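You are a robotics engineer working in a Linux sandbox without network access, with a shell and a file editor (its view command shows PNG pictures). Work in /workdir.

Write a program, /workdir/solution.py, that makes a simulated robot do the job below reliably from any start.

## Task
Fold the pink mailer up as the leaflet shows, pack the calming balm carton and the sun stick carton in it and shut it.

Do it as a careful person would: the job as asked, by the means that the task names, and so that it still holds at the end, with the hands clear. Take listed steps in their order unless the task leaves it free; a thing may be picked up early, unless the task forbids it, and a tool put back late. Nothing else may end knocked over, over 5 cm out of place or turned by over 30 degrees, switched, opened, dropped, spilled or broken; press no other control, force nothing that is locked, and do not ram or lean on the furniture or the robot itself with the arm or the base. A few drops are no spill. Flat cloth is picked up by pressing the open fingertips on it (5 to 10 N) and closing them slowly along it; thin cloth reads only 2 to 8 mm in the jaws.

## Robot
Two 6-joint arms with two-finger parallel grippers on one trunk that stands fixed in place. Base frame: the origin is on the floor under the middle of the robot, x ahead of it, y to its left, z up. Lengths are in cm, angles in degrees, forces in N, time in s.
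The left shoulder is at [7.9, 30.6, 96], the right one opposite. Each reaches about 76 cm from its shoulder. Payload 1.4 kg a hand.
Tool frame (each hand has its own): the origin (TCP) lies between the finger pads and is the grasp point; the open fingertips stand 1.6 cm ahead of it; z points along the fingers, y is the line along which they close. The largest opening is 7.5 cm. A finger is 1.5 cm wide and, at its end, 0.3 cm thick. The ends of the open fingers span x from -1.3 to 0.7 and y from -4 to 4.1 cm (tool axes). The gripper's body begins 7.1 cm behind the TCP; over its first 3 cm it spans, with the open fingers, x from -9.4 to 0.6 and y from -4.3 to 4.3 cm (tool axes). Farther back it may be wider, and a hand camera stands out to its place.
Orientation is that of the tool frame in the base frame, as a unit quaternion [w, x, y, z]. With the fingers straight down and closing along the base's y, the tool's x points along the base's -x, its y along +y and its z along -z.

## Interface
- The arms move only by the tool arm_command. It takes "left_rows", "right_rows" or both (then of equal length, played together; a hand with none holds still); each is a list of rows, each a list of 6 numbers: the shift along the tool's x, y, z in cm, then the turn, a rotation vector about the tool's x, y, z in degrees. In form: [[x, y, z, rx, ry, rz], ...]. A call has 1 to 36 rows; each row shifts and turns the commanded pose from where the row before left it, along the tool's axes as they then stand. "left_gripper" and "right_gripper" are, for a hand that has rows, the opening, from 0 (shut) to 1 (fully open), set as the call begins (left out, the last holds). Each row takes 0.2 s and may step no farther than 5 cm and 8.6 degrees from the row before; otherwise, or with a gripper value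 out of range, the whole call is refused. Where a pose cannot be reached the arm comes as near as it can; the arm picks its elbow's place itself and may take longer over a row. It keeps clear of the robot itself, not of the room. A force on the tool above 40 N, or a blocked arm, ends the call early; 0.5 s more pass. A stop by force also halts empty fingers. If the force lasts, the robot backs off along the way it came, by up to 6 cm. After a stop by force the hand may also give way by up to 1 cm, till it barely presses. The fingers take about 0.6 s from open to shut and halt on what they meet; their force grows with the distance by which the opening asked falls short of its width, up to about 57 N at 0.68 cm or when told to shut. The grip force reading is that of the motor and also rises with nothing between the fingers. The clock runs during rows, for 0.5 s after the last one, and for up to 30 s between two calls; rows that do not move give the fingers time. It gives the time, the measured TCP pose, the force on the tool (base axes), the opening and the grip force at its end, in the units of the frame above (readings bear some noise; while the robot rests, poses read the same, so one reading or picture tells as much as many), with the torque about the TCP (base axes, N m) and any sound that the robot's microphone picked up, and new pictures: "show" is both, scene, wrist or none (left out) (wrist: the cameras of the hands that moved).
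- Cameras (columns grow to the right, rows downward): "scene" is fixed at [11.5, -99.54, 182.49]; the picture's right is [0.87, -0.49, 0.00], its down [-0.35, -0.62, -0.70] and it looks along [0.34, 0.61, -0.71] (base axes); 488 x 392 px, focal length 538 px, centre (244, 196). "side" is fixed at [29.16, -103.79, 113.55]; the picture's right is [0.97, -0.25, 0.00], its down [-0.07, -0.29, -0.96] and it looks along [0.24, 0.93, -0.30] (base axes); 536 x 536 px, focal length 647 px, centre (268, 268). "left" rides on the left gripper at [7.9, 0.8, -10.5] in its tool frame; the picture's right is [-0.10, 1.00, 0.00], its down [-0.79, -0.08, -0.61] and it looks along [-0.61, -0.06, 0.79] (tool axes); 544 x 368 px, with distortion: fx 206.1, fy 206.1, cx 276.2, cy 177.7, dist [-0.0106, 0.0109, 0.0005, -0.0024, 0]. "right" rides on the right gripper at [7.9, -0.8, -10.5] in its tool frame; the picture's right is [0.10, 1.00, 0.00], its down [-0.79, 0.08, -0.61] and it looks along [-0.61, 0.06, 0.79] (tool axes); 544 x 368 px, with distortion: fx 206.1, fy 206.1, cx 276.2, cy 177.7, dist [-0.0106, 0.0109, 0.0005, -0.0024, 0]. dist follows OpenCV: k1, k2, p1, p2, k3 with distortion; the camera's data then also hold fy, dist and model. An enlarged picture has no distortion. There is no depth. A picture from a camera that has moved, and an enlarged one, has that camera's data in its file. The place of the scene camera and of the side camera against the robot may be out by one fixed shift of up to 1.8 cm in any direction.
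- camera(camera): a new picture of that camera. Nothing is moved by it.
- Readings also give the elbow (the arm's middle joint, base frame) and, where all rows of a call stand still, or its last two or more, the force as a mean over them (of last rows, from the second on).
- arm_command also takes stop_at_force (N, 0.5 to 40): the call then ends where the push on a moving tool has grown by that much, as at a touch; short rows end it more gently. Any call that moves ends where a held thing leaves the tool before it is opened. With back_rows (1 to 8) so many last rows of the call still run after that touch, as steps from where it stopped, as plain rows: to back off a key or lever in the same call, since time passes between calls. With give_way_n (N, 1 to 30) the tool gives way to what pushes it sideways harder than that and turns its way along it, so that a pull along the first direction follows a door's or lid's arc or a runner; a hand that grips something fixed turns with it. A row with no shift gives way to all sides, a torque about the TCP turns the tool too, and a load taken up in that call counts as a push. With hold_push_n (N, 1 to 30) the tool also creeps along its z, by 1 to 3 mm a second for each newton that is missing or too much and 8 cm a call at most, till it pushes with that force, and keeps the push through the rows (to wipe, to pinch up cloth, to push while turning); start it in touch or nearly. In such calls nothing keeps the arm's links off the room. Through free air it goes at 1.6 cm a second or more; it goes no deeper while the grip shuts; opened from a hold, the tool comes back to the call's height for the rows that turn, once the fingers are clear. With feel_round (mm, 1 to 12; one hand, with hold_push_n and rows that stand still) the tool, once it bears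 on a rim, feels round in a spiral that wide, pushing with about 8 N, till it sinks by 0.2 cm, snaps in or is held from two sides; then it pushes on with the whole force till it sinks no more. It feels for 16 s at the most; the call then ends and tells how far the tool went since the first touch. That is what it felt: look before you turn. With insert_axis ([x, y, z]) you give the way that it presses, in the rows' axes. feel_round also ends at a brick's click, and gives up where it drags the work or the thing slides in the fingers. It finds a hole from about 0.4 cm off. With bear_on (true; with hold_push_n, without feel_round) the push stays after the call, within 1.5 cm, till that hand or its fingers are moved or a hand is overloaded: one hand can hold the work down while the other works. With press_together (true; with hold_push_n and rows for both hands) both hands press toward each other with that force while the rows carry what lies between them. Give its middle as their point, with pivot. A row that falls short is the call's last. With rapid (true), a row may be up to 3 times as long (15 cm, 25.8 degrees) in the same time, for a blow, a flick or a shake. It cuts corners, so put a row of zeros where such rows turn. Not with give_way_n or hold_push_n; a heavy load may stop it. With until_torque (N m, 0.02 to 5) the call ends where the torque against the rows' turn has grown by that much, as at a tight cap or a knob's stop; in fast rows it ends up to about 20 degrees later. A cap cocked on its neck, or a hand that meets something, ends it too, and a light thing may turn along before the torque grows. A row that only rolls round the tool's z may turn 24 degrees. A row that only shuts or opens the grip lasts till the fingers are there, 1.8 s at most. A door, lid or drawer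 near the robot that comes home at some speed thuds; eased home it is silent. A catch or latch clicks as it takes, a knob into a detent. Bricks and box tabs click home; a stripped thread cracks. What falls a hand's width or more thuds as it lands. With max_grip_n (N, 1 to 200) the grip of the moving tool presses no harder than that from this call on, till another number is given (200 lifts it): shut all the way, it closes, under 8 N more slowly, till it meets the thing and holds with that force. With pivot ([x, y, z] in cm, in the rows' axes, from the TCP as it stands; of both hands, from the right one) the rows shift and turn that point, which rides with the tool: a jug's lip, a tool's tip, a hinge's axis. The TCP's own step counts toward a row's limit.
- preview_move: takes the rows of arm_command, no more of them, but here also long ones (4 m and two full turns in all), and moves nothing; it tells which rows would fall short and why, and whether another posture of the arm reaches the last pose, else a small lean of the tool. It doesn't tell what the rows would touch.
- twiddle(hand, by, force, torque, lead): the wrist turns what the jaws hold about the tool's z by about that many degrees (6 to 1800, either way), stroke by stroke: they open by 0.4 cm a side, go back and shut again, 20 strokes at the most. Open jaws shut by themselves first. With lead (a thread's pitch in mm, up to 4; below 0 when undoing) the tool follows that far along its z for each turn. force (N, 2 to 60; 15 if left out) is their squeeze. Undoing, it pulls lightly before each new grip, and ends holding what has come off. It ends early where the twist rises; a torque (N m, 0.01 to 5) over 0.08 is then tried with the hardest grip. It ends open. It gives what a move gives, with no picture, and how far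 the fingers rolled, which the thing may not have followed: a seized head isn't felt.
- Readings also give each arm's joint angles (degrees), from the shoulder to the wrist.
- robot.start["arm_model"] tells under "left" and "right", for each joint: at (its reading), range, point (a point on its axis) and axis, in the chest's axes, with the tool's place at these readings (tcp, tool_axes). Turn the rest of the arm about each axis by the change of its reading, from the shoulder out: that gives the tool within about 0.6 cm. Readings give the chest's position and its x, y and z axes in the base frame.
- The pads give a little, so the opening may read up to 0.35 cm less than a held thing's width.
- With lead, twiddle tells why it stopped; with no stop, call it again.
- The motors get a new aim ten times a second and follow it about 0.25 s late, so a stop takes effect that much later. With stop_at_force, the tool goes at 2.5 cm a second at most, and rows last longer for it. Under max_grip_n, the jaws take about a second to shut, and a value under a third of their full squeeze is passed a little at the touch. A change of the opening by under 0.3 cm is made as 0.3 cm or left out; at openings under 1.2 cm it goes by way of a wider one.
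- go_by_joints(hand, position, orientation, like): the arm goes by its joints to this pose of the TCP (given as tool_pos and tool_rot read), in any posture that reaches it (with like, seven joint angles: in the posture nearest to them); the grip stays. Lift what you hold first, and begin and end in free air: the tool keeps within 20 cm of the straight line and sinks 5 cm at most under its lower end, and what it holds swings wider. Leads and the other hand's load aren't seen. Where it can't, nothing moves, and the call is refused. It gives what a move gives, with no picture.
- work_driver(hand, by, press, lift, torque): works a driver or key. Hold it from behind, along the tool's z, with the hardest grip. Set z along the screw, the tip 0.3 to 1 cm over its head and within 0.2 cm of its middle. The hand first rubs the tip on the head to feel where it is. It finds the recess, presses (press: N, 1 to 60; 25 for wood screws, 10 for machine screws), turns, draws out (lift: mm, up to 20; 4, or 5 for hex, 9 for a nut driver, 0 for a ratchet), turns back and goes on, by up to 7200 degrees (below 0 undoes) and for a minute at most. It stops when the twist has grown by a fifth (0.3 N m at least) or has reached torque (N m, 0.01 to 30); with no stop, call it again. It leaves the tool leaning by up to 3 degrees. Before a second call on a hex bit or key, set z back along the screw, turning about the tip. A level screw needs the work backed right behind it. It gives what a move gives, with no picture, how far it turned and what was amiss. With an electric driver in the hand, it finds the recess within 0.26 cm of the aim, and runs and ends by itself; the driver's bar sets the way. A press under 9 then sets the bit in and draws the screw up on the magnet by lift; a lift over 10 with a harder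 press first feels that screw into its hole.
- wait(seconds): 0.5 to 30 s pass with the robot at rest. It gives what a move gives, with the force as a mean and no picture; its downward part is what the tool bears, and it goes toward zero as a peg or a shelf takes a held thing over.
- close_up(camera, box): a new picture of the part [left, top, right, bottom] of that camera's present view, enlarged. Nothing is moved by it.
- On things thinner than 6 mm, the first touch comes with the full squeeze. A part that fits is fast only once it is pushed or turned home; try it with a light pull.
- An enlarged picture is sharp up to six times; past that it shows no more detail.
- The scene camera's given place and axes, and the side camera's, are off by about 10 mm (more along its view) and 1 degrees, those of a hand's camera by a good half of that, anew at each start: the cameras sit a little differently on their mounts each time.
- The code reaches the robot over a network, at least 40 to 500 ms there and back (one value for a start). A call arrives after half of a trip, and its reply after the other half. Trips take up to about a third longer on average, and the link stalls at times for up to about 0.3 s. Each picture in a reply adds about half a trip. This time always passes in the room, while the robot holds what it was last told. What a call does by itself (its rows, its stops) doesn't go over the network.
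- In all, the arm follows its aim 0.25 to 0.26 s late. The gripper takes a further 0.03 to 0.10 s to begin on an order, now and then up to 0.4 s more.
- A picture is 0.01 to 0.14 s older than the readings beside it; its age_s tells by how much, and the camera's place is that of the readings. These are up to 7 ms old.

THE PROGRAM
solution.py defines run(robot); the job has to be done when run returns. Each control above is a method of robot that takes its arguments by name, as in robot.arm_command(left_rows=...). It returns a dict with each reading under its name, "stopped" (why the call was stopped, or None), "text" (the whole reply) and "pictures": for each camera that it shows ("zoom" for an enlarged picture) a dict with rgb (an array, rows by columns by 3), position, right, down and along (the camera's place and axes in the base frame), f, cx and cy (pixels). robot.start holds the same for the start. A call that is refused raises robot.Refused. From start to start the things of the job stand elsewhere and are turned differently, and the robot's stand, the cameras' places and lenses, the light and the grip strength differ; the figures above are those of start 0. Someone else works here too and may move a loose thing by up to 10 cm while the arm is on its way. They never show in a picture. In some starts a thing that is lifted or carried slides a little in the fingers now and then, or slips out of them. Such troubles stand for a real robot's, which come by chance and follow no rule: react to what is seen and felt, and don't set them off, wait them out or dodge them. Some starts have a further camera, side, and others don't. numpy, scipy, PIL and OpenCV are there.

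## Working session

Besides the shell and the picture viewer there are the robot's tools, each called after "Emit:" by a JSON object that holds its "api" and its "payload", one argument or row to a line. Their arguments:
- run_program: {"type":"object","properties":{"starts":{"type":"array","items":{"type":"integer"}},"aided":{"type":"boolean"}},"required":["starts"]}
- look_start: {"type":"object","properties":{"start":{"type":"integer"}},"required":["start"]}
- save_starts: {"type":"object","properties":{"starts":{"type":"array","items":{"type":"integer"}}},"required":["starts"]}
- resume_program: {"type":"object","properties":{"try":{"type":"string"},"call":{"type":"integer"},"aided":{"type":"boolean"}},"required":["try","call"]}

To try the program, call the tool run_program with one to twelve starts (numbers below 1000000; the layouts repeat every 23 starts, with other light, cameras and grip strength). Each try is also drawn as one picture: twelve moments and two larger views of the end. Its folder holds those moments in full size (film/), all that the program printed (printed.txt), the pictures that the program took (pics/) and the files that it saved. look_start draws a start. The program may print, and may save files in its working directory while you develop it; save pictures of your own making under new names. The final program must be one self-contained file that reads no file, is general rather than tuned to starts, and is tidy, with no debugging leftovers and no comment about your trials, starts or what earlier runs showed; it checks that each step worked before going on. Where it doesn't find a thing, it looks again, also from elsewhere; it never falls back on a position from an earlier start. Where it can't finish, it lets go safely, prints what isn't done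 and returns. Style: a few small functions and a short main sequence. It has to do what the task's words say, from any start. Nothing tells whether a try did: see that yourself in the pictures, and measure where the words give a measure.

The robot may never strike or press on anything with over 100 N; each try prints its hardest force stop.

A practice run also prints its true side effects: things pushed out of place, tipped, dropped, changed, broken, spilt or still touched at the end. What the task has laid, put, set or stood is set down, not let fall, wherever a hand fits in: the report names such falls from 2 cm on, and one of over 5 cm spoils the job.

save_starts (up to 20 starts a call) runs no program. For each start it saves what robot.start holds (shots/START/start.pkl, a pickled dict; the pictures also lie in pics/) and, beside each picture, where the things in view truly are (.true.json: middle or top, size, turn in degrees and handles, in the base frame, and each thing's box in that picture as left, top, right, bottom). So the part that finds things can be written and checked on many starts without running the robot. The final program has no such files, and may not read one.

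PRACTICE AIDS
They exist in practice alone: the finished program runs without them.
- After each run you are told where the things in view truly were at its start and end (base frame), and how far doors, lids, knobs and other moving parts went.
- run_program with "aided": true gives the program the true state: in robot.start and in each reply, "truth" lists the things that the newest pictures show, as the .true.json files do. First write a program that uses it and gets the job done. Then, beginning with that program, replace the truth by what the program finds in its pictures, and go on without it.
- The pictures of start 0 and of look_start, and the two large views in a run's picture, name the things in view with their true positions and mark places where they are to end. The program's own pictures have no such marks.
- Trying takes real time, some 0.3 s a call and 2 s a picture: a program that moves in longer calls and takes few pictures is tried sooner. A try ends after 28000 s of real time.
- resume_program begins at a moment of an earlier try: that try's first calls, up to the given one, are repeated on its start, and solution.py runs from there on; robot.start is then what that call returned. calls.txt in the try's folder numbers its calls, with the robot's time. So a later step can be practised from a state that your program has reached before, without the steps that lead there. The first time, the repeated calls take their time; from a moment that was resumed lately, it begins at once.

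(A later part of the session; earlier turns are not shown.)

```bash
cd /workdir; ls dev runs | head -100; cat dev/b.sh; cat dev/head.py dev/vis.py
```

```text
dev:
a2.py
a3.py
a4.py
a5.py
a6.py
arm.py
b.sh
base0.py
base1.py
dbg.py
e1.py
e10.py
e11.py
e12.py
e13.py
e14.py
e15.py
e16.py
e17.py
e2.py
e3.py
e4.py
e5.py
e6.py
e7.py
e8.py
e9.py
head.py
mont.py
ops.py
t.py
vis.py
vt.py

runs:
003_start1
004_start21
005_start1
006_start21
007_start21
008_start21
009_start21
010_start21
011_start21
012_start21
013_start21
014_start21
015_start21
016_start21
017_start21
018_start21
019_start21
020_start15
020_start21
021_start21
022_start21
023_start21
024_start21
025_start21
026_start21
027_start21
028_start21
029_start21
030_start21
031_start21
032_start21
033_start21
034_start21
cd /workdir; cat dev/head.py dev/vis.py dev/arm.py dev/dbg.py dev/ops.py dev/$1 > solution.py; python3 -c "exec(open('solution.py').read())"
import cv2
import numpy as np
from numpy.linalg import norm
from scipy.spatial.transform import Rotation

A = np.array
TABLE = 74.
UP = A([0, 0, 1.])


def sin(a):
    return np.sin(np.radians(a))


def cos(a):
    return np.cos(np.radians(a))


def rv(vector):
    """Rotation matrix of a rotation vector in degrees."""
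    return Rotation.from_rotvec(np.radians(vector)).as_matrix()


def vr(matrix):
    return np.degrees(Rotation.from_matrix(matrix).as_rotvec())


def Rz(a):
    return rv([0, 0, a])


def heading(axes):
    return np.degrees(np.arctan2(axes[1, 0], axes[0, 0]))


def wrap(a, period=360):
    return (a + period / 2) % period - period / 2


class Trouble(Exception):
    """A step that did not work."""


# ---------------------------------------------------------------- the blank
# Mailer frame: origin on the table under the base's middle, x to its right, y toward the lid.
HALF = 0.15                                             # half the board's thickness


def both_halves(half):
    return half + [(-x, y) for x, y in half[::-1]]


def blank_panels():
    """name: (parent, a point on the crease, direction away from it, outline as it lies flat)"""
    panels = {
        'base': (None, (0, 0), (0, 1), both_halves([(8.83, -5.65), (8.83, 5.65)])),
        'front': ('base', (0, -5.65), (0, -1), both_halves(
            [(8.48, -5.65), (8.48, -11.85), (1.05, -11.85), (.85, -11.25), (.35, -10.85)])),
        'back': ('base', (0, 5.65), (0, 1), both_halves([(8.48, 5.65), (8.48, 11.95)])),
        'lid': ('back', (0, 11.95), (0, 1), both_halves([(7.72, 11.95), (7.72, 22.91)])),
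        'tuck': ('lid', (0, 22.91), (0, 1), both_halves(
            [(7.2, 22.91), (7.2, 26.25), (6.9, 27.4), (6.05, 28.25), (4.9, 28.55)]))}
    ear = [(8.48, 6), (13.35, 6), (13.7, 6.35), (13.7, 10.2), (11.15, 11.6), (8.48, 11.75)]
    tab = [(21.85, 1.8), (22.15, 1.95), (22.15, 4.05), (21.85, 4.2), (21.85, 5.13), (15.82, 5.42)]
    for side, s in (('right ', 1), ('left ', -1)):
        for name, parent, x, outline in (
                ('wing', 'lid', 7.72, [(7.72, 12.25), (9.2, 12.65), (10.2, 13.3), (11.3, 14.4),
                                       (13.05, 16.9), (13.05, 20.4), (7.72, 22.25)]),
                ('back ear', 'back', 8.48, ear),
                ('front ear', 'front', 8.48, [(x, -y) for x, y in ear]),
                ('outer', 'base', 8.83, [(8.83, -5.83), (15.13, -5.83), (15.13, 5.83), (8.83, 5.83)]),
                ('top', side + 'outer', 15.13, [(15.13, -5.42), (15.82, -5.42), (15.82, 5.42), (15.13, 5.42)]),
                ('inner', side + 'top', 15.82, tab + [(x, -y) for x, y in tab[::-1]])):
            panels[side + name] = (parent, (s * x, 0), (s, 0), [(s * u, v) for u, v in outline])
    return panels


PANELS = blank_panels()
NAMES = list(PANELS)
SLOTS = [[(s * 7.92, e * 1.8), (s * 8.4, e * 1.8), (s * 8.4, e * 4.17), (s * 7.92, e * 4.17)]
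         for s in (1, -1) for e in (1, -1)]


def panel_at(xy, chart=[]):
    """Index of the panel at these points of the flat blank, -1 beside it."""
    if not chart:
        chart.append(np.full((1200, 1200), -1, np.int16))
        for i, outline in [*enumerate(p[3] for p in PANELS.values()), *((-1, s) for s in SLOTS)]:
            cv2.fillPoly(chart[0], [np.int32(np.round((A(outline) + 30) * 20))], i)
    cell = np.clip(np.round((xy + 30) * 20), 0, 1199).astype(int)
    return chart[0][cell[..., 1], cell[..., 0]]


def rim_points():
    """Points along all outlines: place, outward direction, panel, panel beyond it (or -1)."""
    found = []
    for i, outline in [*enumerate(p[3] for p in PANELS.values()), *((0, s) for s in SLOTS)]:
        for a, b in zip(A(outline), np.roll(outline, -1, 0)):
            length = norm(b - a)
            out = A([b[1] - a[1], a[0] - b[0]]) / length
            for t in (np.arange(round(length / .5)) + .5) / max(round(length / .5), 1):
                p = a + t * (b - a)
                out = out if panel_at(p - .1 * out) == i else -out
                found.append([*p, *out, i, panel_at(p + .1 * out)])
    found = A(found)
    return found[:, :2], found[:, 2:4], found[:, 4].astype(int), found[:, 5].astype(int)


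RIM, RIM_OUT, RIM_OF, RIM_NEXT = rim_points()


def carries(a, b):
    return b is not None and (a == b or carries(a, PANELS[b][0]))


CARRIES = {a: A([carries(a, b) for b in NAMES]) for a in NAMES}


class Mailer:
    """Pose of the base and angle of each crease."""

    def __init__(self, origin, axes, angles=()):
        self.origin, self.axes = A(origin, float), A(axes)
        self.angles = {**dict.fromkeys(NAMES, 0.), **dict(angles)}

    def bent(self, angles=()):
        return Mailer(self.origin, self.axes, {**self.angles, **dict(angles)})

    def frames(self):
        """Per panel: the rotation and shift that take its flat mid-plane into the room."""
        turn, shift = [self.axes], [self.origin + HALF * self.axes[:, 2]]
        for name in NAMES[1:]:
            parent, at, (u, v), _ = PANELS[name]
            k, at, c, s = NAMES.index(parent), A([*at, 0]), cos(self.angles[name]), sin(self.angles[name])
            bend = A([[v * v + c * u * u, 0, -s * u], [0, u * u + c * v * v, -s * v], [s * u, s * v, c]])
            turn.append(turn[k] @ bend)
            shift.append(shift[k] + turn[k] @ (at - bend @ at))
        return A(turn), A(shift)


# ---------------------------------------------------------------- pictures
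class View:
    """A picture without distortion, with its camera and its colour classes."""

    def __init__(self, picture):
        rgb, self.f, self.c = picture['rgb'], picture['f'], A([picture['cx'], picture['cy']])
        self.eye = A(picture['position'], float)
        self.axes = A([picture['right'], picture['down'], picture['along']])
        if picture.get('dist') is not None:
            lens = A([[self.f, 0, self.c[0]], [0, picture['fy'], self.c[1]], [0, 0, 1]])
            ideal = A([[self.f, 0, self.c[0]], [0, self.f, self.c[1]], [0, 0, 1]])
            rgb = cv2.undistort(rgb, lens, A(picture['dist']), None, ideal)
        self.rgb = cv2.GaussianBlur(rgb.astype(np.float32), (0, 0), .7)
        r, g, b = np.log(self.rgb + 8).transpose(2, 0, 1)
        self.red, self.blue, self.bright = r - g, b - g, self.rgb.max(2)
        self.known = cv2.dilate(np.uint8(self.bright > 55), np.ones((5, 5)))
        self.known = cv2.erode(self.known, np.ones((9, 9)), borderValue=0).astype(np.float32)
        ramp = lambda v, a, b: np.clip((v - a) / (b - a), 0, 1)
        self.pink = ramp(self.red, .12, .22) * ramp(self.blue, -.3, -.08) * ramp(self.bright, 45, 70)
        self.colour = np.dstack([.6 * r, 1.5 * self.red, 1.5 * self.blue])

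    def project(self, points):
        q = (points - self.eye) @ self.axes.T
        return self.c + self.f * q[..., :2] / np.maximum(q[..., 2:], .5)

    def sample(self, layer, px):
        px = px.astype(np.float32)
        return cv2.remap(layer, px[..., 0], px[..., 1], cv2.INTER_LINEAR)


def visible_rim(view, mailer):
    """The mailer's edges that the camera can see: points, pixels, outward pixel directions, panels."""
    turn, shift = mailer.frames()
    eye = np.einsum('kij,ki->kj', turn, view.eye - shift)
    face = np.sign(eye[:, 2])
    pts = np.einsum('nij,nj->ni', turn[RIM_OF][:, :, :2], RIM) + shift[RIM_OF]
    out = np.einsum('nij,nj->ni', turn[RIM_OF][:, :, :2], RIM_OUT)
    up = turn[RIM_OF][:, :, 2] * face[RIM_OF, None]
    along, ray, cut = np.cross(up, out), pts - view.eye, RIM_NEXT < 0
    across = np.cross(ray, along)
    across *= np.sign((across * out).sum(1, keepdims=True)) / norm(across, axis=1, keepdims=True)
    pts = pts + HALF * np.where(cut[:, None], up, across)
    keep = cut | ((face[RIM_OF] != face[RIM_NEXT]) & (face[RIM_OF] < 0))
    keep &= (np.abs((up * ray).sum(1)) > .12 * norm(ray, axis=1)) & (ray @ view.axes[2] > 2)
    pts, along, across, of, nxt = pts[keep], along[keep], across[keep], RIM_OF[keep], RIM_NEXT[keep]
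    local = np.einsum('kij,nki->nkj', turn, pts[:, None] - shift)
    t = (eye[:, 2] - HALF * face) / (eye[:, 2] - local[..., 2] + 1e-9)
    hit = panel_at(eye[:, :2] + np.clip(t, 0, 1)[..., None] * (local[..., :2] - eye[:, :2]))
    own = (of[:, None] == np.arange(len(NAMES))) | (nxt[:, None] == np.arange(len(NAMES)))
    hidden = ((t > 0) & (t < .99) & (hit == np.arange(len(NAMES))) & ~own).any(1)
    px = view.project(pts)
    normal = (view.project(pts + .1 * along) - px) @ A([[0, 1], [-1, 0]])
    normal *= np.sign((normal * (view.project(pts + .1 * across) - px)).sum(1, keepdims=True))
    normal /= norm(normal, axis=1, keepdims=True) + 1e-9
    keep = ~hidden & (view.sample(view.known, px[None])[0] > .9)
    return pts[keep], px[keep], normal[keep], of[keep]


def edge_strength(view, px, normal, reach):
    """How much each offset along the normals looks like the end of a pink face."""
    line = px[:, None] + np.arange(-reach - 2, reach + 3)[:, None] * normal[:, None]
    colour, pink, known = (view.sample(v, line) for v in (view.colour, view.pink, view.known))
    step = norm(colour[:, 3:-1] - colour[:, 1:-3], axis=2) + .5 * (pink[:, 1:-3] - pink[:, 3:-1])
    return np.clip(step, 0, None) * pink[:, :-4] * known[:, 2:-2]


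def fit(view, guess, free=(), reaches=(14, 9, 6, 4, 2, 2), doubt=(1.5, 4.)):
    """Draws the model onto the picture's edges; gives it and the share of its rim that was found."""
    m, moved = guess.bent(), np.zeros(6 + len(free))
    prior = 1 / A([doubt[0]] * 3 + [np.radians(doubt[1])] * 3 + [np.radians(12)] * len(free)) ** 2
    for reach in np.repeat(reaches, 2):
        pts, px, normal, of = visible_rim(view, m)
        if len(pts) < 20:
            return guess, 0.
        offsets = np.arange(-reach - 1, reach + 2)
        strength = edge_strength(view, px, normal, reach + 1)
        best = 1 + (strength * np.exp(-.5 * (offsets / reach) ** 2))[:, 1:-1].argmax(1)
        lo, top, hi = (strength[np.arange(len(pts)), best + k] for k in (-1, 0, 1))
        miss = offsets[best] + np.clip(.5 * (hi - lo) / np.maximum(2 * top - lo - hi, 1e-3), -.5, .5)
        q = (pts - view.eye) @ view.axes.T
        grad = np.c_[normal, -(normal * q[:, :2]).sum(1) / q[:, 2]] * (view.f / q[:, 2:]) @ view.axes
        columns = [grad, np.cross(pts - m.origin, grad)]
        turn, shift = m.frames()
        for name in free:
            k, (_, at, (u, v), _) = NAMES.index(name), PANELS[name]
            lever = np.cross(pts - shift[k] - turn[k] @ [*at, 0], grad)
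            columns.append((lever @ (turn[k] @ [v, -u, 0]) * CARRIES[name][of])[:, None])
        J, step = np.hstack(columns), np.zeros(len(moved))
        for _ in range(4):
            w = np.clip(top / .5, 0, 1) ** 2 / (1 + ((miss - J @ step) / (.3 + reach / 4)) ** 2) ** 2 / 4
            step = np.linalg.solve(J.T * w @ J + np.diag(prior), J.T * w @ miss - prior * moved)
        moved += step
        m = Mailer(m.origin + step[:3], rv(np.degrees(step[3:6])) @ m.axes, m.angles)
        for name, d in zip(free, np.degrees(step[6:])):
            m.angles[name] += d
    return m, np.mean((top > .15) & (np.abs(miss) < 1.3))


def fingertips(view, expected):
    """Pixels of the tips of the open fingers, which stand dark against the table."""
    found = []
    for u, v in expected:
        cols, rows = np.meshgrid(np.arange(u - 40, u + 40, .25), np.arange(v - 40, v + 50, .25))
        patch = view.sample(view.bright, np.dstack([cols, rows]))
        dark, light = np.percentile(patch, [5, 70])
        _, blobs = cv2.connectedComponents(np.uint8(patch < .6 * dark + .4 * light))
        finger = blobs == np.bincount(blobs[-1], minlength=2)[1:].argmax() + 1
        if not finger.any() or finger[0].any():
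            return None
        top = np.flatnonzero(finger.any(1))[0]
        found.append([cols[top:top + 16][finger[top:top + 16]].mean(), rows[top, 0]])
    return A(found)


def eye_from_tips(view, tips, pixels):
    """Where the camera must be to see these points at these pixels."""
    rays = np.c_[(pixels - view.c) / view.f, np.ones(len(tips))] @ view.axes
    across = [np.eye(3) - np.outer(r, r) / (r @ r) for r in rays]
    return np.linalg.solve(sum(across), sum(a @ t for a, t in zip(across, tips)))
```

```bash
cd /workdir; cat dev/arm.py dev/dbg.py
```

```text
# ---------------------------------------------------------------- the hands
TIP = A([.05, 0, 1.85])                                  # end of the shut fingers, tool axes
DOWN = A([[0, -1, 0], [-1, 0, 0], [0, 0, -1.]])         # fingers down, camera toward the mailer's front
STIFFNESS = (75, 75, 75, 10, 10, 10)                    # N m / rad, from the shoulder to the wrist


class Cell:
    """The robot, its last readings and what is known of the mailer."""

    def __init__(self, robot):
        self.robot, self.reading, self.mailer = robot, robot.start, None
        self.hands = self.left, self.right = Hand(self, 'left'), Hand(self, 'right')

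    def move(self, ways, grips=(), step=3., turn=7., **options):
        """Takes hands along lists of poses; False if a force or a limit cut that short."""
        rows = {hand: hand.rows(way, step, turn) for hand, way in ways.items()}
        count = max(map(len, rows.values()))
        options.update({hand.name + '_gripper': width / 7.5 for hand, width in dict(grips).items()})
        for i in range(0, count, 36):
            self.reading = self.robot.arm_command(**options, **{
                hand.name + '_rows': (r + [[0.] * 6] * (count - len(r)))[i:i + 36] for hand, r in rows.items()})
            if self.reading['stopped'] or 'out of reach' in self.reading['text']:
                for hand in ways:
                    hand.aim = hand.read()
                return False
        return True


class Hand:
    """Places are given for the right hand in the mailer's frame; the left hand mirrors them."""

    def __init__(self, cell, name):
        self.cell, self.name, self.side = cell, name, 1 if name == 'right' else -1
        self.aim = self.read()
        self.mount, self.skew, self.lift = np.zeros(3), np.eye(3), 0.     # errors of camera and readings

    def read(self):
        w, *xyz = self.cell.reading[self.name + '_tool_rot']
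        return A(self.cell.reading[self.name + '_tool_pos'], float), Rotation.from_quat([*xyz, w]).as_matrix()

    def width(self):
        return self.cell.reading[self.name + '_grip_width']

    def true(self):
        """The tool's pose, corrected by what the camera has shown."""
        p, R = self.read()
        return p + R @ TIP + self.lift * UP - R @ self.skew @ TIP, R @ self.skew

    def where(self, point=TIP):
        (p, R), m = self.true(), self.cell.mailer
        return (p + R @ (A(point) * [1, self.side, 1]) - m.origin) @ m.axes * [self.side, 1, 1]

    def joints(self, p, R):
        """A point on each joint's axis and its direction, with the tool at this pose."""
        hub = A([6, -30 * self.side, 96.])
        wrist = p - R @ [4.4, 0, 16.6]
        out = (wrist - hub) * [1, 1, 0] / norm((wrist - hub)[:2])
        across = np.cross(UP, out)
        link = R[:, 2] - across * (across @ R[:, 2])
        link /= norm(link)
        shoulder, forearm_end = hub + 2 * out, wrist - 7.4 * link
        span = forearm_end - shoulder
        bend = np.arccos(np.clip((span @ span + 26.4 ** 2 - 25.2 ** 2) / (2 * 26.4 * norm(span)), -1, 1))
        elbow = shoulder + 26.4 * rv(-np.degrees(bend) * across) @ span / norm(span)
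        return [(hub, UP), (shoulder, across), (elbow, across), (forearm_end, across),
                (wrist, np.cross(link, across)), (wrist, R[:, 2])]

    def pose(self, x, y, z, lean=0, pitch=0, spin=0, point=TIP, push=(0, 0, 0), frame=None):
        """The aim that puts a point of the fingers at this place, pushing there with this force.
        The hand leans to its own side by lean and toward the mailer's front by pitch."""
        frame = frame or self.cell.mailer
        axes, point = frame.axes * [self.side, 1, 1], A(point) * [1, self.side, 1]
        R = axes @ rv([pitch, 0, 0]) @ rv([0, lean, 0]) @ Rz(spin) @ DOWN * [1, self.side, 1]
        tip = frame.origin + axes @ [x, y, z] - self.lift * UP + R @ (TIP - point)
        R = R @ self.skew.T
        shift, twist = np.zeros(3), np.zeros(3)
        for (on, axis), k in zip(self.joints(tip - R @ TIP, R), STIFFNESS):
            give = axis @ np.cross(tip + R @ (point - TIP) - on, axes @ push) / 100 / k
            shift, twist = shift + give * np.cross(axis, tip - on), twist + give * axis
        R = rv(np.degrees(twist)) @ R
        return tip + shift - R @ TIP, R

    def rows(self, way, step, turn):
        rows, (p, R) = [], self.aim
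        for goal, facing in way:
            twist = vr(R.T @ facing)
            count = int(max(norm(goal - p) / step, norm(twist) / turn)) + 1
            for _ in range(count):
                rows.append([float(v) for v in (*R.T @ (goal - p) / count, *twist / count)])
                R = R @ rv(twist / count)
            p = goal
        self.aim = p, R
        return rows

    def move(self, *way, grip=None, **options):
        return self.cell.move({self: way}, {} if grip is None else {self: grip}, **options)

    def above(self, height):
        p, R = self.read()
        return p + height * UP, R

    def view(self):
        """A picture from the hand's camera, with the camera where it truly is."""
        view = View(self.cell.robot.camera(camera=self.name)['pictures'][self.name])
        (p, R), (q, S) = self.read(), self.true()
        view.eye = q + S @ R.T @ (view.eye + self.mount @ view.axes - p)
        view.axes = view.axes @ R @ S.T
        return view

    def find_mount(self):
        """The camera's true place on the hand follows from where it sees the open fingertips."""
        self.mount = np.zeros(3)
        view, (p, R), half = self.view(), self.true(), self.width() / 2 + .15
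        tips = p + A([[.65, -half, 1.6], [.65, half, 1.6]]) @ R.T
        pixels = fingertips(view, view.project(tips))
        if pixels is not None:
            self.mount = view.axes @ (eye_from_tips(view, tips, pixels) - view.eye)
        return pixels is not None and norm(self.mount) < 3

    def adopt(self, seen):
        """Takes the mailer as seen; any tilt or height of it is an error of this hand's readings."""
        (p, R), level = self.true(), rv(np.degrees(np.cross(seen.axes[:, 2], UP)))
        tip = p + R @ TIP
        origin = tip + level @ (seen.origin - tip)
        self.skew, self.lift = self.skew @ R.T @ level @ R, self.lift + TABLE - origin[2]
        self.cell.mailer = Mailer([*origin[:2], TABLE], Rz(heading(level @ seen.axes)), seen.angles)

import pickle
np.set_printoptions(precision=1, suppress=True, linewidth=200)
LOG=[]; SEEN={}
SH={'front wall':'F','back wall':'B','lid':'L','tuck flap':'T'}
ORDER='F B L T lG rG lFE rFE lBE rBE lO lW lI rO rW rI'.split()
LONG={'F':'front','B':'back','L':'lid','T':'tuck'}
for s,n in(('l','left '),('r','right ')): LONG.update({s+k:n+v for k,v in dict(G='wing',FE='front ear',BE='back ear',O='outer',W='top',I='inner').items()})
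def short(n):
    n=n[12:]
    if n in SH: return SH[n]
    s,r=n.split(' ',1); return s[0]+{'front ear':'FE','back ear':'BE','outer wall':'O','wall top':'W','inner wall':'I','lid wing':'G'}[r]
def thing(r,n):
    t=[t for t in r.get('truth') or [] if t['name']==n]; return t[0] if t else None
def now(r): return {short(t['name']):t['now'] for t in r.get('truth') or [] if 'now' in t}
def state(r):
    d=now(r); m=thing(r,'pink mailer'); o=''
    if m:
        k=(*m['centre'][:2],m['yaw'],m.get('tilt'))
        if np.abs(A(k)-SEEN.get('m',0)).max()>.25: o='M%.1f,%.1f y%.0f t%s '%k; SEEN['m']=k
    o+=' '.join('%s=%.0f'%(k,d[k]) for k in ORDER if k in d and abs(d[k]-SEEN.get(k,0))>.9)
    SEEN.update({k:v for k,v in d.items() if abs(v-SEEN.get(k,0))>.9}); return '# '+o
class Spy:
    def __init__(s,r): s.r=r; s.start=r.start; s.Refused=r.Refused; s.n=0; s.pic=r.start; s.angles={LONG[k]:v for k,v in now(r.start).items()}
    def __getattr__(s,k):
        def f(**a):
            r=getattr(s.r,k)(**a); s.n+=1; t=r.get('text','')
            if r.get('pictures'): s.pic=r; s.angles.update({LONG[k]:v for k,v in now(r).items()})
            bad=[l[:5]+l[l.find('('):] for l in t.split('\n') if 'out of reach' in l]
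            if r.get('stopped') or bad: print('  !!',s.n,(r.get('stopped') or '')[:100],bad)
            for l in t.split('\n'):
                if 'sound' in l or 'hear' in l or 'click' in l: print('  ~',s.n,l[:120])
            return r
        return f
def truth_mailer(c):
    t=thing(c.robot.pic,'pink mailer'); return Mailer([*t['centre'][:2],74],Rz(t['yaw']),c.robot.angles)
def peek(h,tag='',point=TIP,take=False,scene=False):
    c=h.cell; v=h.view(); g=c.mailer.bent(c.robot.angles); m,q=fit(v,g,doubt=(1.,2.)); p,R=h.true(); st=state(c.robot.pic)
    LOG.append((c.robot.n,tag,h.name,c.robot.pic,v.eye,v.axes,g.origin,g.axes,dict(c.robot.angles)))
    at=(p+R@(A(point)*[1,h.side,1])-m.origin)@m.axes*[h.side,1,1]
    if tag: print(c.robot.n,tag,h.name[0],'[%.2f %.1f %.2f]'%tuple(at),'read',h.where(point),'F',(A(c.reading[h.name+'_ft_force'])@m.axes*[h.side,1,1]).round().astype(int),'q%.1f'%q,st)
    if take: h.adopt(m)
    if scene: c.robot.camera(camera='side' if 'side' in c.robot.start.get('pictures',{'side':1}) else 'scene')
    return at
def dump(): pickle.dump(LOG,open('log.pkl','wb'))
FWD=Mailer([0,0,74],Rz(-90))
def home(h): return h.pose(27,31,18,frame=FWD)
def begin(robot,**known):
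    c=Cell(Spy(robot)); c.robot.angles={**{LONG[k]:v for k,v in known.items()},**c.robot.angles}; c.move({h:[h.above(3),home(h)] for h in c.hands},{h:7.5 for h in c.hands})
    for h in c.hands:
        h.find_mount()
    c.robot.camera(camera='scene'); t=c.mailer=truth_mailer(c)
    for h in c.hands:
        v=h.view(); m,q=fit(v,t.bent(c.robot.angles),reaches=(20,14,9,6,4,2,2)); h.adopt(m); R=h.true()[1]
        h.skew=h.skew@R.T@Rz(wrap(heading(t.axes)-heading(c.mailer.axes)))@R
        print(h.name,'mount',h.mount,'skew',vr(h.skew),'lift %.2f q%.2f'%(h.lift,q))
    c.mailer=t.bent(c.robot.angles)
    return c,c.left,c.right
```

```bash
cd /workdir; cat dev/ops.py; for f in e15 e16 e17; do echo "## $f"; cat dev/$f.py; done; cat dev/vt.py dev/mont.py
```

```text
def pin(h,x,y,lean=40,pitch=5,z=.3,f=15,high=4,side=(0,0)):
    z+=.3*sin(lean)
    h.move(h.pose(x,y,z+high,lean,pitch),grip=0); peek(h,take=True)
    h.move(h.pose(x,y,z+.2,lean,pitch),h.pose(x,y,z,lean,pitch,push=(0,0,-f)),h.pose(x,y,z,lean,pitch,push=(*side,-f)),step=1)
def unpin(h,d=9): h.move(h.above(.5),h.above(d),step=2)
def peel(h,hinge,edge,y,name,lean=9,pitch=0,push=7,end=70,lead=3):
    T=(.65 if pitch>3 else -.55 if pitch<-3 else .05,-3.75,1.85); g=lambda x,z,F=(0,0,0):h.pose(x,y,z,lean,pitch,0,T,F); x0=edge+.8; L=edge-hinge
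    h.move(g(x0,6),g(x0,1.5),grip=7.5); peek(h,'',T,True)
    h.move(g(x0,.5),g(x0,-.1,(0,0,-3)),g(edge,-.1,(-2,0,-3)),g(edge,-.1,(-push-1,0,-2)),step=.6); b=peek(h,'',T)
    h.move(*[g(hinge+L*cos(a),L*sin(a),(-push*cos(a)-lead*sin(a),0,-push*sin(a)+lead*cos(a))) for a in range(0,end+1,10)],step=1); p=peek(h,'',T); n=now(h.cell.robot.pic)
    show=lambda n:{k:round(v) for k,v in n.items() if abs(v)>1.5 and (k[0]==name[0] and k[1]in name[1]+'OW' )}
    h.move(g(hinge+L*cos(end)+1,L+2),g(x0,L+2),step=2); peek(h,'',T)
    print(name,'push %.2f %.2f | end %.2f %.2f'%(b[0]-edge,b[2],p[0]-hinge,p[2]),show(n),'rest',show(now(h.cell.robot.pic)))
def arc(r,a,t=.45): return r*cos(a)+t*sin(a),.15+r*sin(a)-t*cos(a)
def wing(h,y=18.4,pitch=20,lean=55):
    g=lambda x,z,F=(0,0,0):h.pose(x,y,z,lean,pitch,push=F)
    h.move(g(14.5,6),g(14.2,1.2),grip=0); peek(h,take=True)
    h.move(g(14,.5),g(11.6,.5,(-1.5,0,0)),step=1.5); peek(h,'w1')
    way=[g(7.72+arc(3.9,a)[0],arc(3.9,a)[1],(-2*sin(a),0,2*cos(a))) for a in range(20,161,20)]
    h.move(*way,step=1.5); peek(h,'w2')
    h.move(g(3.9,.9,(0,0,-3))); peek(h,'w3')
    h.move(g(4.4,7),g(10,9),step=2); peek(h,'w4')
def drag(c,x,y,y0=2,pitch=5):
    h=c.right
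    for _ in range(4):
        m=c.mailer; d=(A([x,y,74])-m.origin)@m.axes
        if norm(d)<.8: break
        pin(h,0,y0,25,pitch,f=7); h.move(h.pose(d[0],y0+d[1],.4,25,pitch,push=(*5*d[:2]/norm(d),-7)),step=1); h.move(h.above(1),h.above(5))
        c.mailer.origin=c.mailer.origin+.85*m.axes@d; v=h.view(); m,q=fit(v,c.mailer.bent(c.robot.angles),reaches=(30,20,14,9,6,4,2,2),doubt=(2,4)); h.adopt(m); print('drag',d,m.origin,round(heading(m.axes)),q)
    h.move(h.above(5),home(h))
def lift_lid(h):
    def g(a,up=0,F=0):
        y,z=5.65+11.5*cos(a)-(2.4+up)*sin(a),.15+11.5*sin(a)+(2.4+up)*cos(a)
        return h.pose(7.72,y,z,0,15+.4*a,push=(0,-F*sin(a),F*cos(a)))
    h.move(g(0,9),g(0,4.5),grip=4); peek(h,take=True)
    h.move(g(0)); h.move(g(0),g(0),g(0),grip=0,max_grip_n=15); peek(h,'grip'); print(h.width())
    for a0,a1 in ((0,40),(50,90)):
        h.move(*[g(a,0,2.5) for a in range(a0,a1+1,10)],step=2); peek(h,'l%d'%a1,scene=1)
    h.move(g(90),g(90),grip=4,max_grip_n=200); h.move(g(90,3),h.pose(18,5,15,30,20),h.pose(16,12,8,55,0)); peek(h,'rest',scene=1)
def back_wall(h,o,r=7.4):
    def g(a,x=5,F=3.5):
        u,z=arc(r,a,.45+.35*sin(a)); return h.pose(x,5.65+u,z,55,0,push=(0,-F*sin(a),F*cos(a)))
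    h.move(g(25,12,0),grip=0); peek(h,'b0',take=True); h.move(g(25,5,0))
    h.move(*[g(a,np.interp(a,(90,130),(5,2))) for a in range(30,141,10)],step=1.5); peek(h,'b140',scene=1); print(state(h.cell.robot.pic))
    for a,F in ((150,4),(160,5),(168,6),(170,9)):
        h.move(g(a,2,F),step=1); peek(h,'b%d'%a)
    h.move(*[g(a,3,0) for a in range(150,59,-15)],step=2); h.move(g(60,16,0)); peek(h,'rest',scene=1); print(state(h.cell.robot.pic))
def tip_back(h,by):
    B=h.cell.robot.angles['back']; u,z=arc(15.3,B,-.3)
    return h.pose(2.5,5.65+u+by*sin(B),z-by*cos(B),15,35)
def front_wall(h,o,x=-2.6):
    c=h.cell
    def g(a,F=4.5,r=5.,down=0):
        u,z=arc(r,a,.45); return h.pose(x,-5.65-u,z,20,38,90,push=(0,F*sin(a+down),F*cos(a+down)))
    h.move(g(55,0,12),g(10,0,8.5),grip=0); peek(h,'f0',take=True)
    o.move(o.pose(6,-2,20,15,35),tip_back(o,-2),grip=0); o.move(tip_back(o,4),step=1); peek(o,'tip',scene=1); print(state(c.robot.pic))
    h.move(g(7,0,8),g(12,0,4.7),step=1); peek(h,'under')
    o.move(tip_back(o,-3),step=1.5); o.move(o.pose(5,-2,15,20,35),o.pose(13,0,10,50,28)); pin(o,7,2.6,50,28,f=24,high=2); peek(h,'pinned',take=True)
    h.move(*[g(a) for a in range(20,121,10)],step=1.5); peek(h,'f120')
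    for a,F in ((140,5),(150,5),(160,6),(170,7),(172,10)):
        h.move(g(a,F),step=1); peek(h,'f%d'%a)
    h.move(*[g(a,0) for a in range(150,59,-15)],g(60,0,12),step=2); peek(h,'rest',scene=1); print(state(h.cell.robot.pic))
## e15
def run(robot):
    c,L,R=begin(robot)
    pin(L,1,17.5,42,20); peel(R,7.72,13.05,18.6,'rG',pitch=22); unpin(L,6); L.move(L.pose(13,18,8,20,22))
    pin(R,1,17.5,42,20); peel(L,7.72,13.05,18.6,'lG',pitch=22); wing(L); unpin(R,6); R.move(R.pose(14,18,8,55,20))
    pin(L,1,17.5,22,20); wing(R); unpin(L)
    c.move({x:[home(x)] for x in c.hands}); drag(c,41,4); print('resume',c.robot.n)
    pin(L,0,-3,42,0); peel(R,8.48,13.7,-8.5,'rFE'); unpin(L,3); pin(L,-2,3,35,0); wall(R,-1); unpin(L)
    c.move({x:[home(x)] for x in c.hands})
    dump()
## e16
def run(robot):
    c,L,R=begin(robot); drag(c,38.5,2)
    pin(L,2,-2,48,20,f=24); lift_lid(R); unpin(L,3); pin(L,10.5,-2.8,45,15,f=24,high=3); back_wall(R,L); L.move(L.above(.5),L.pose(18,-4,12,48,15))
    c.move({x:[home(x)] for x in c.hands}); print('resume',c.robot.n)
    c.robot.wait(seconds=30); c.robot.camera(camera='side'); print(state(c.robot.pic))
    dump()
## e17
def run(robot):
    c,L,R=begin(robot,B=72,lG=90,rG=90)
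    R.move(R.pose(12,-10,14,20,30,60)); front_wall(R,L); c.move({x:[x.above(6),home(x)] for x in c.hands}); c.robot.wait(seconds=30); c.robot.camera(camera='side'); print(state(c.robot.pic))
    dump()
for f in 'head vis arm dbg'.split(): exec(open('/workdir/dev/%s.py'%f).read())
import sys,json,time; sys.path.insert(0,'/workdir/dev'); from mont import mont
def draw(v,m,col=(0,255,0),im=None,k=1):
    if im is None: im=cv2.resize(v.rgb[...,::-1].astype(np.uint8),None,fx=k,fy=k,interpolation=cv2.INTER_CUBIC)
    for p in visible_rim(v,m)[1]: cv2.circle(im,tuple(np.int32(np.round((p+.5)*k-.5))),0 if k==1 else 1,col,-1)
    return im
def entry(e):
    n,tag,h,r,eye,axes,o,ax,ang=e; v=View(r['pictures'][h]); v.eye,v.axes=eye,axes; return v,Mailer(o,ax,ang)
import cv2,numpy as np,sys,os
def mont(files,out,cols=3,scale=1.0,label=True):
    ims=[cv2.imread(x) if isinstance(x,str) else x for x in files]
    if scale!=1: ims=[cv2.resize(i,None,fx=scale,fy=scale,interpolation=cv2.INTER_AREA if scale<1 else cv2.INTER_CUBIC) for i in ims]
    for i,f in zip(ims,files):
        if isinstance(f,str) and label: cv2.putText(i,os.path.basename(f)[:-4],(3,14),0,.5,(0,255,255),1)
    H=max(i.shape[0] for i in ims); W=max(i.shape[1] for i in ims)
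    ims=[cv2.copyMakeBorder(i,0,H-i.shape[0],0,W-i.shape[1],0) for i in ims]
    while len(ims)%cols: ims.append(ims[0]*0)
    cv2.imwrite(out,np.vstack([np.hstack(ims[i:i+cols]) for i in range(0,len(ims),cols)]))
if __name__=='__main__':
    mont(sys.argv[3:],'/workdir/m0.png',int(sys.argv[1]),float(sys.argv[2]))
```

View /workdir/start0/pics/000_scene.png

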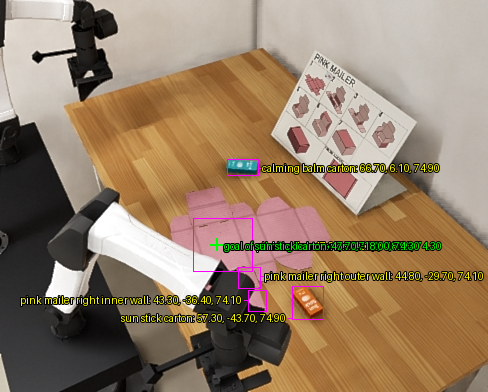

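```bash
cd /workdir; ls runs/034_start21 runs/034_start21/film; cat runs/034_start21/printed.txt; tail -5 runs/034_start21/calls.txt; cat shots/0/*.true.json | head -c 6000; ls shots/0 shots/0/pics
```

```text
runs/034_start21:
calls.txt
film
film.png
log.pkl
pics
printed.txt
solution.py

runs/034_start21/film:
00_84s.png
01_92s.png
02_99s.png
03_112s.png
04_126s.png
05_133s.png
06_142s.png
07_146s.png
08_160s.png
09_175s.png
10_177s.png
11_213s.png
left mount [-0.8 -0.3  1.3] skew [-1.9 -0.2  2.2] lift 0.12 q0.85
right mount [ 0.  -0.4  1.8] skew [ 1.3 -0.2  2.9] lift 0.46 q0.91
drag [5.  6.5 0. ] [37.5  4.3 73.8] -100 0.9322916666666666
drag [2.2 1.4 0. ] [38.5  3.  74. ] -99 0.915929203539823
drag [1.  0.1 0. ] [38.7  2.6 74.1] -99 0.9090909090909091
33 grip r [7.83 17.3 2.45] read [ 7.8 17.2  2.5] F [0 0 0] q0.9 # rG=90
0.25
35 l40 r [7.76 13.2 8.76] read [ 7.7 13.1  8.8] F [-1  2 -3] q0.8 # B=36
38 l90 r [7.67 5.0 11.40] read [ 8.5  3.9 11.2] F [1 6 0] q0.9 # M38.2,1.7 y-103 t0 B=75 L=4 lG=86
42 rest r [14.14 13.5 8.11] read [15.9 12.   7.9] F [ 0 -2  0] q0.8 # B=26 L=-1
49 b0 r [12.02 13.2 3.18] read [11.8 12.7  3. ] F [-1  1  0] q0.7 # 
52 b140 r [2.65 1.6 4.97] read [2.3 1.4 4.9] F [0 5 2] q0.9 # B=136 L=1 lFE=1 lBE=-2 rBE=-2
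# 
55 b150 r [2.26 1.3 4.73] read [1.9 1.2 4.6] F [2 3 7] q0.9 # B=139 lBE=-6 rBE=-5
57 b160 r [1.75 1.1 4.54] read [1.4 0.9 4.3] F [3 6 7] q1.0 # B=142 lBE=-11 rBE=-11
59 b168 r [1.34 0.9 4.32] read [1.  0.8 4. ] F [ 3  3 10] q1.0 # B=144 lBE=-16 rBE=-16
61 b170 r [1.10 1.1 3.78] read [0.9 0.5 3.6] F [ 6  2 16] q0.9 # B=147 lBE=-23 rBE=-23
64 rest r [15.63 10.3 5.93] read [15.9 10.1  5.7] F [0 0 1] q0.3 # lBE=-9 rBE=-9
# 
resume 67
# 
123 177.1 s camera
124 179.5 s arm_command
125 182.0 s arm_command
126 212.7 s wait
127 212.9 s camera
shots/0:
pics
start.pkl

shots/0/pics:
000_left.json
000_left.png
000_left.true.json
000_right.json
000_right.png
000_right.true.json
000_scene.json
000_scene.png
000_scene.true.json
000_side.json
000_side.png
000_side.true.jsoncat: 'shots/0/*.true.json': No such file or directory
```

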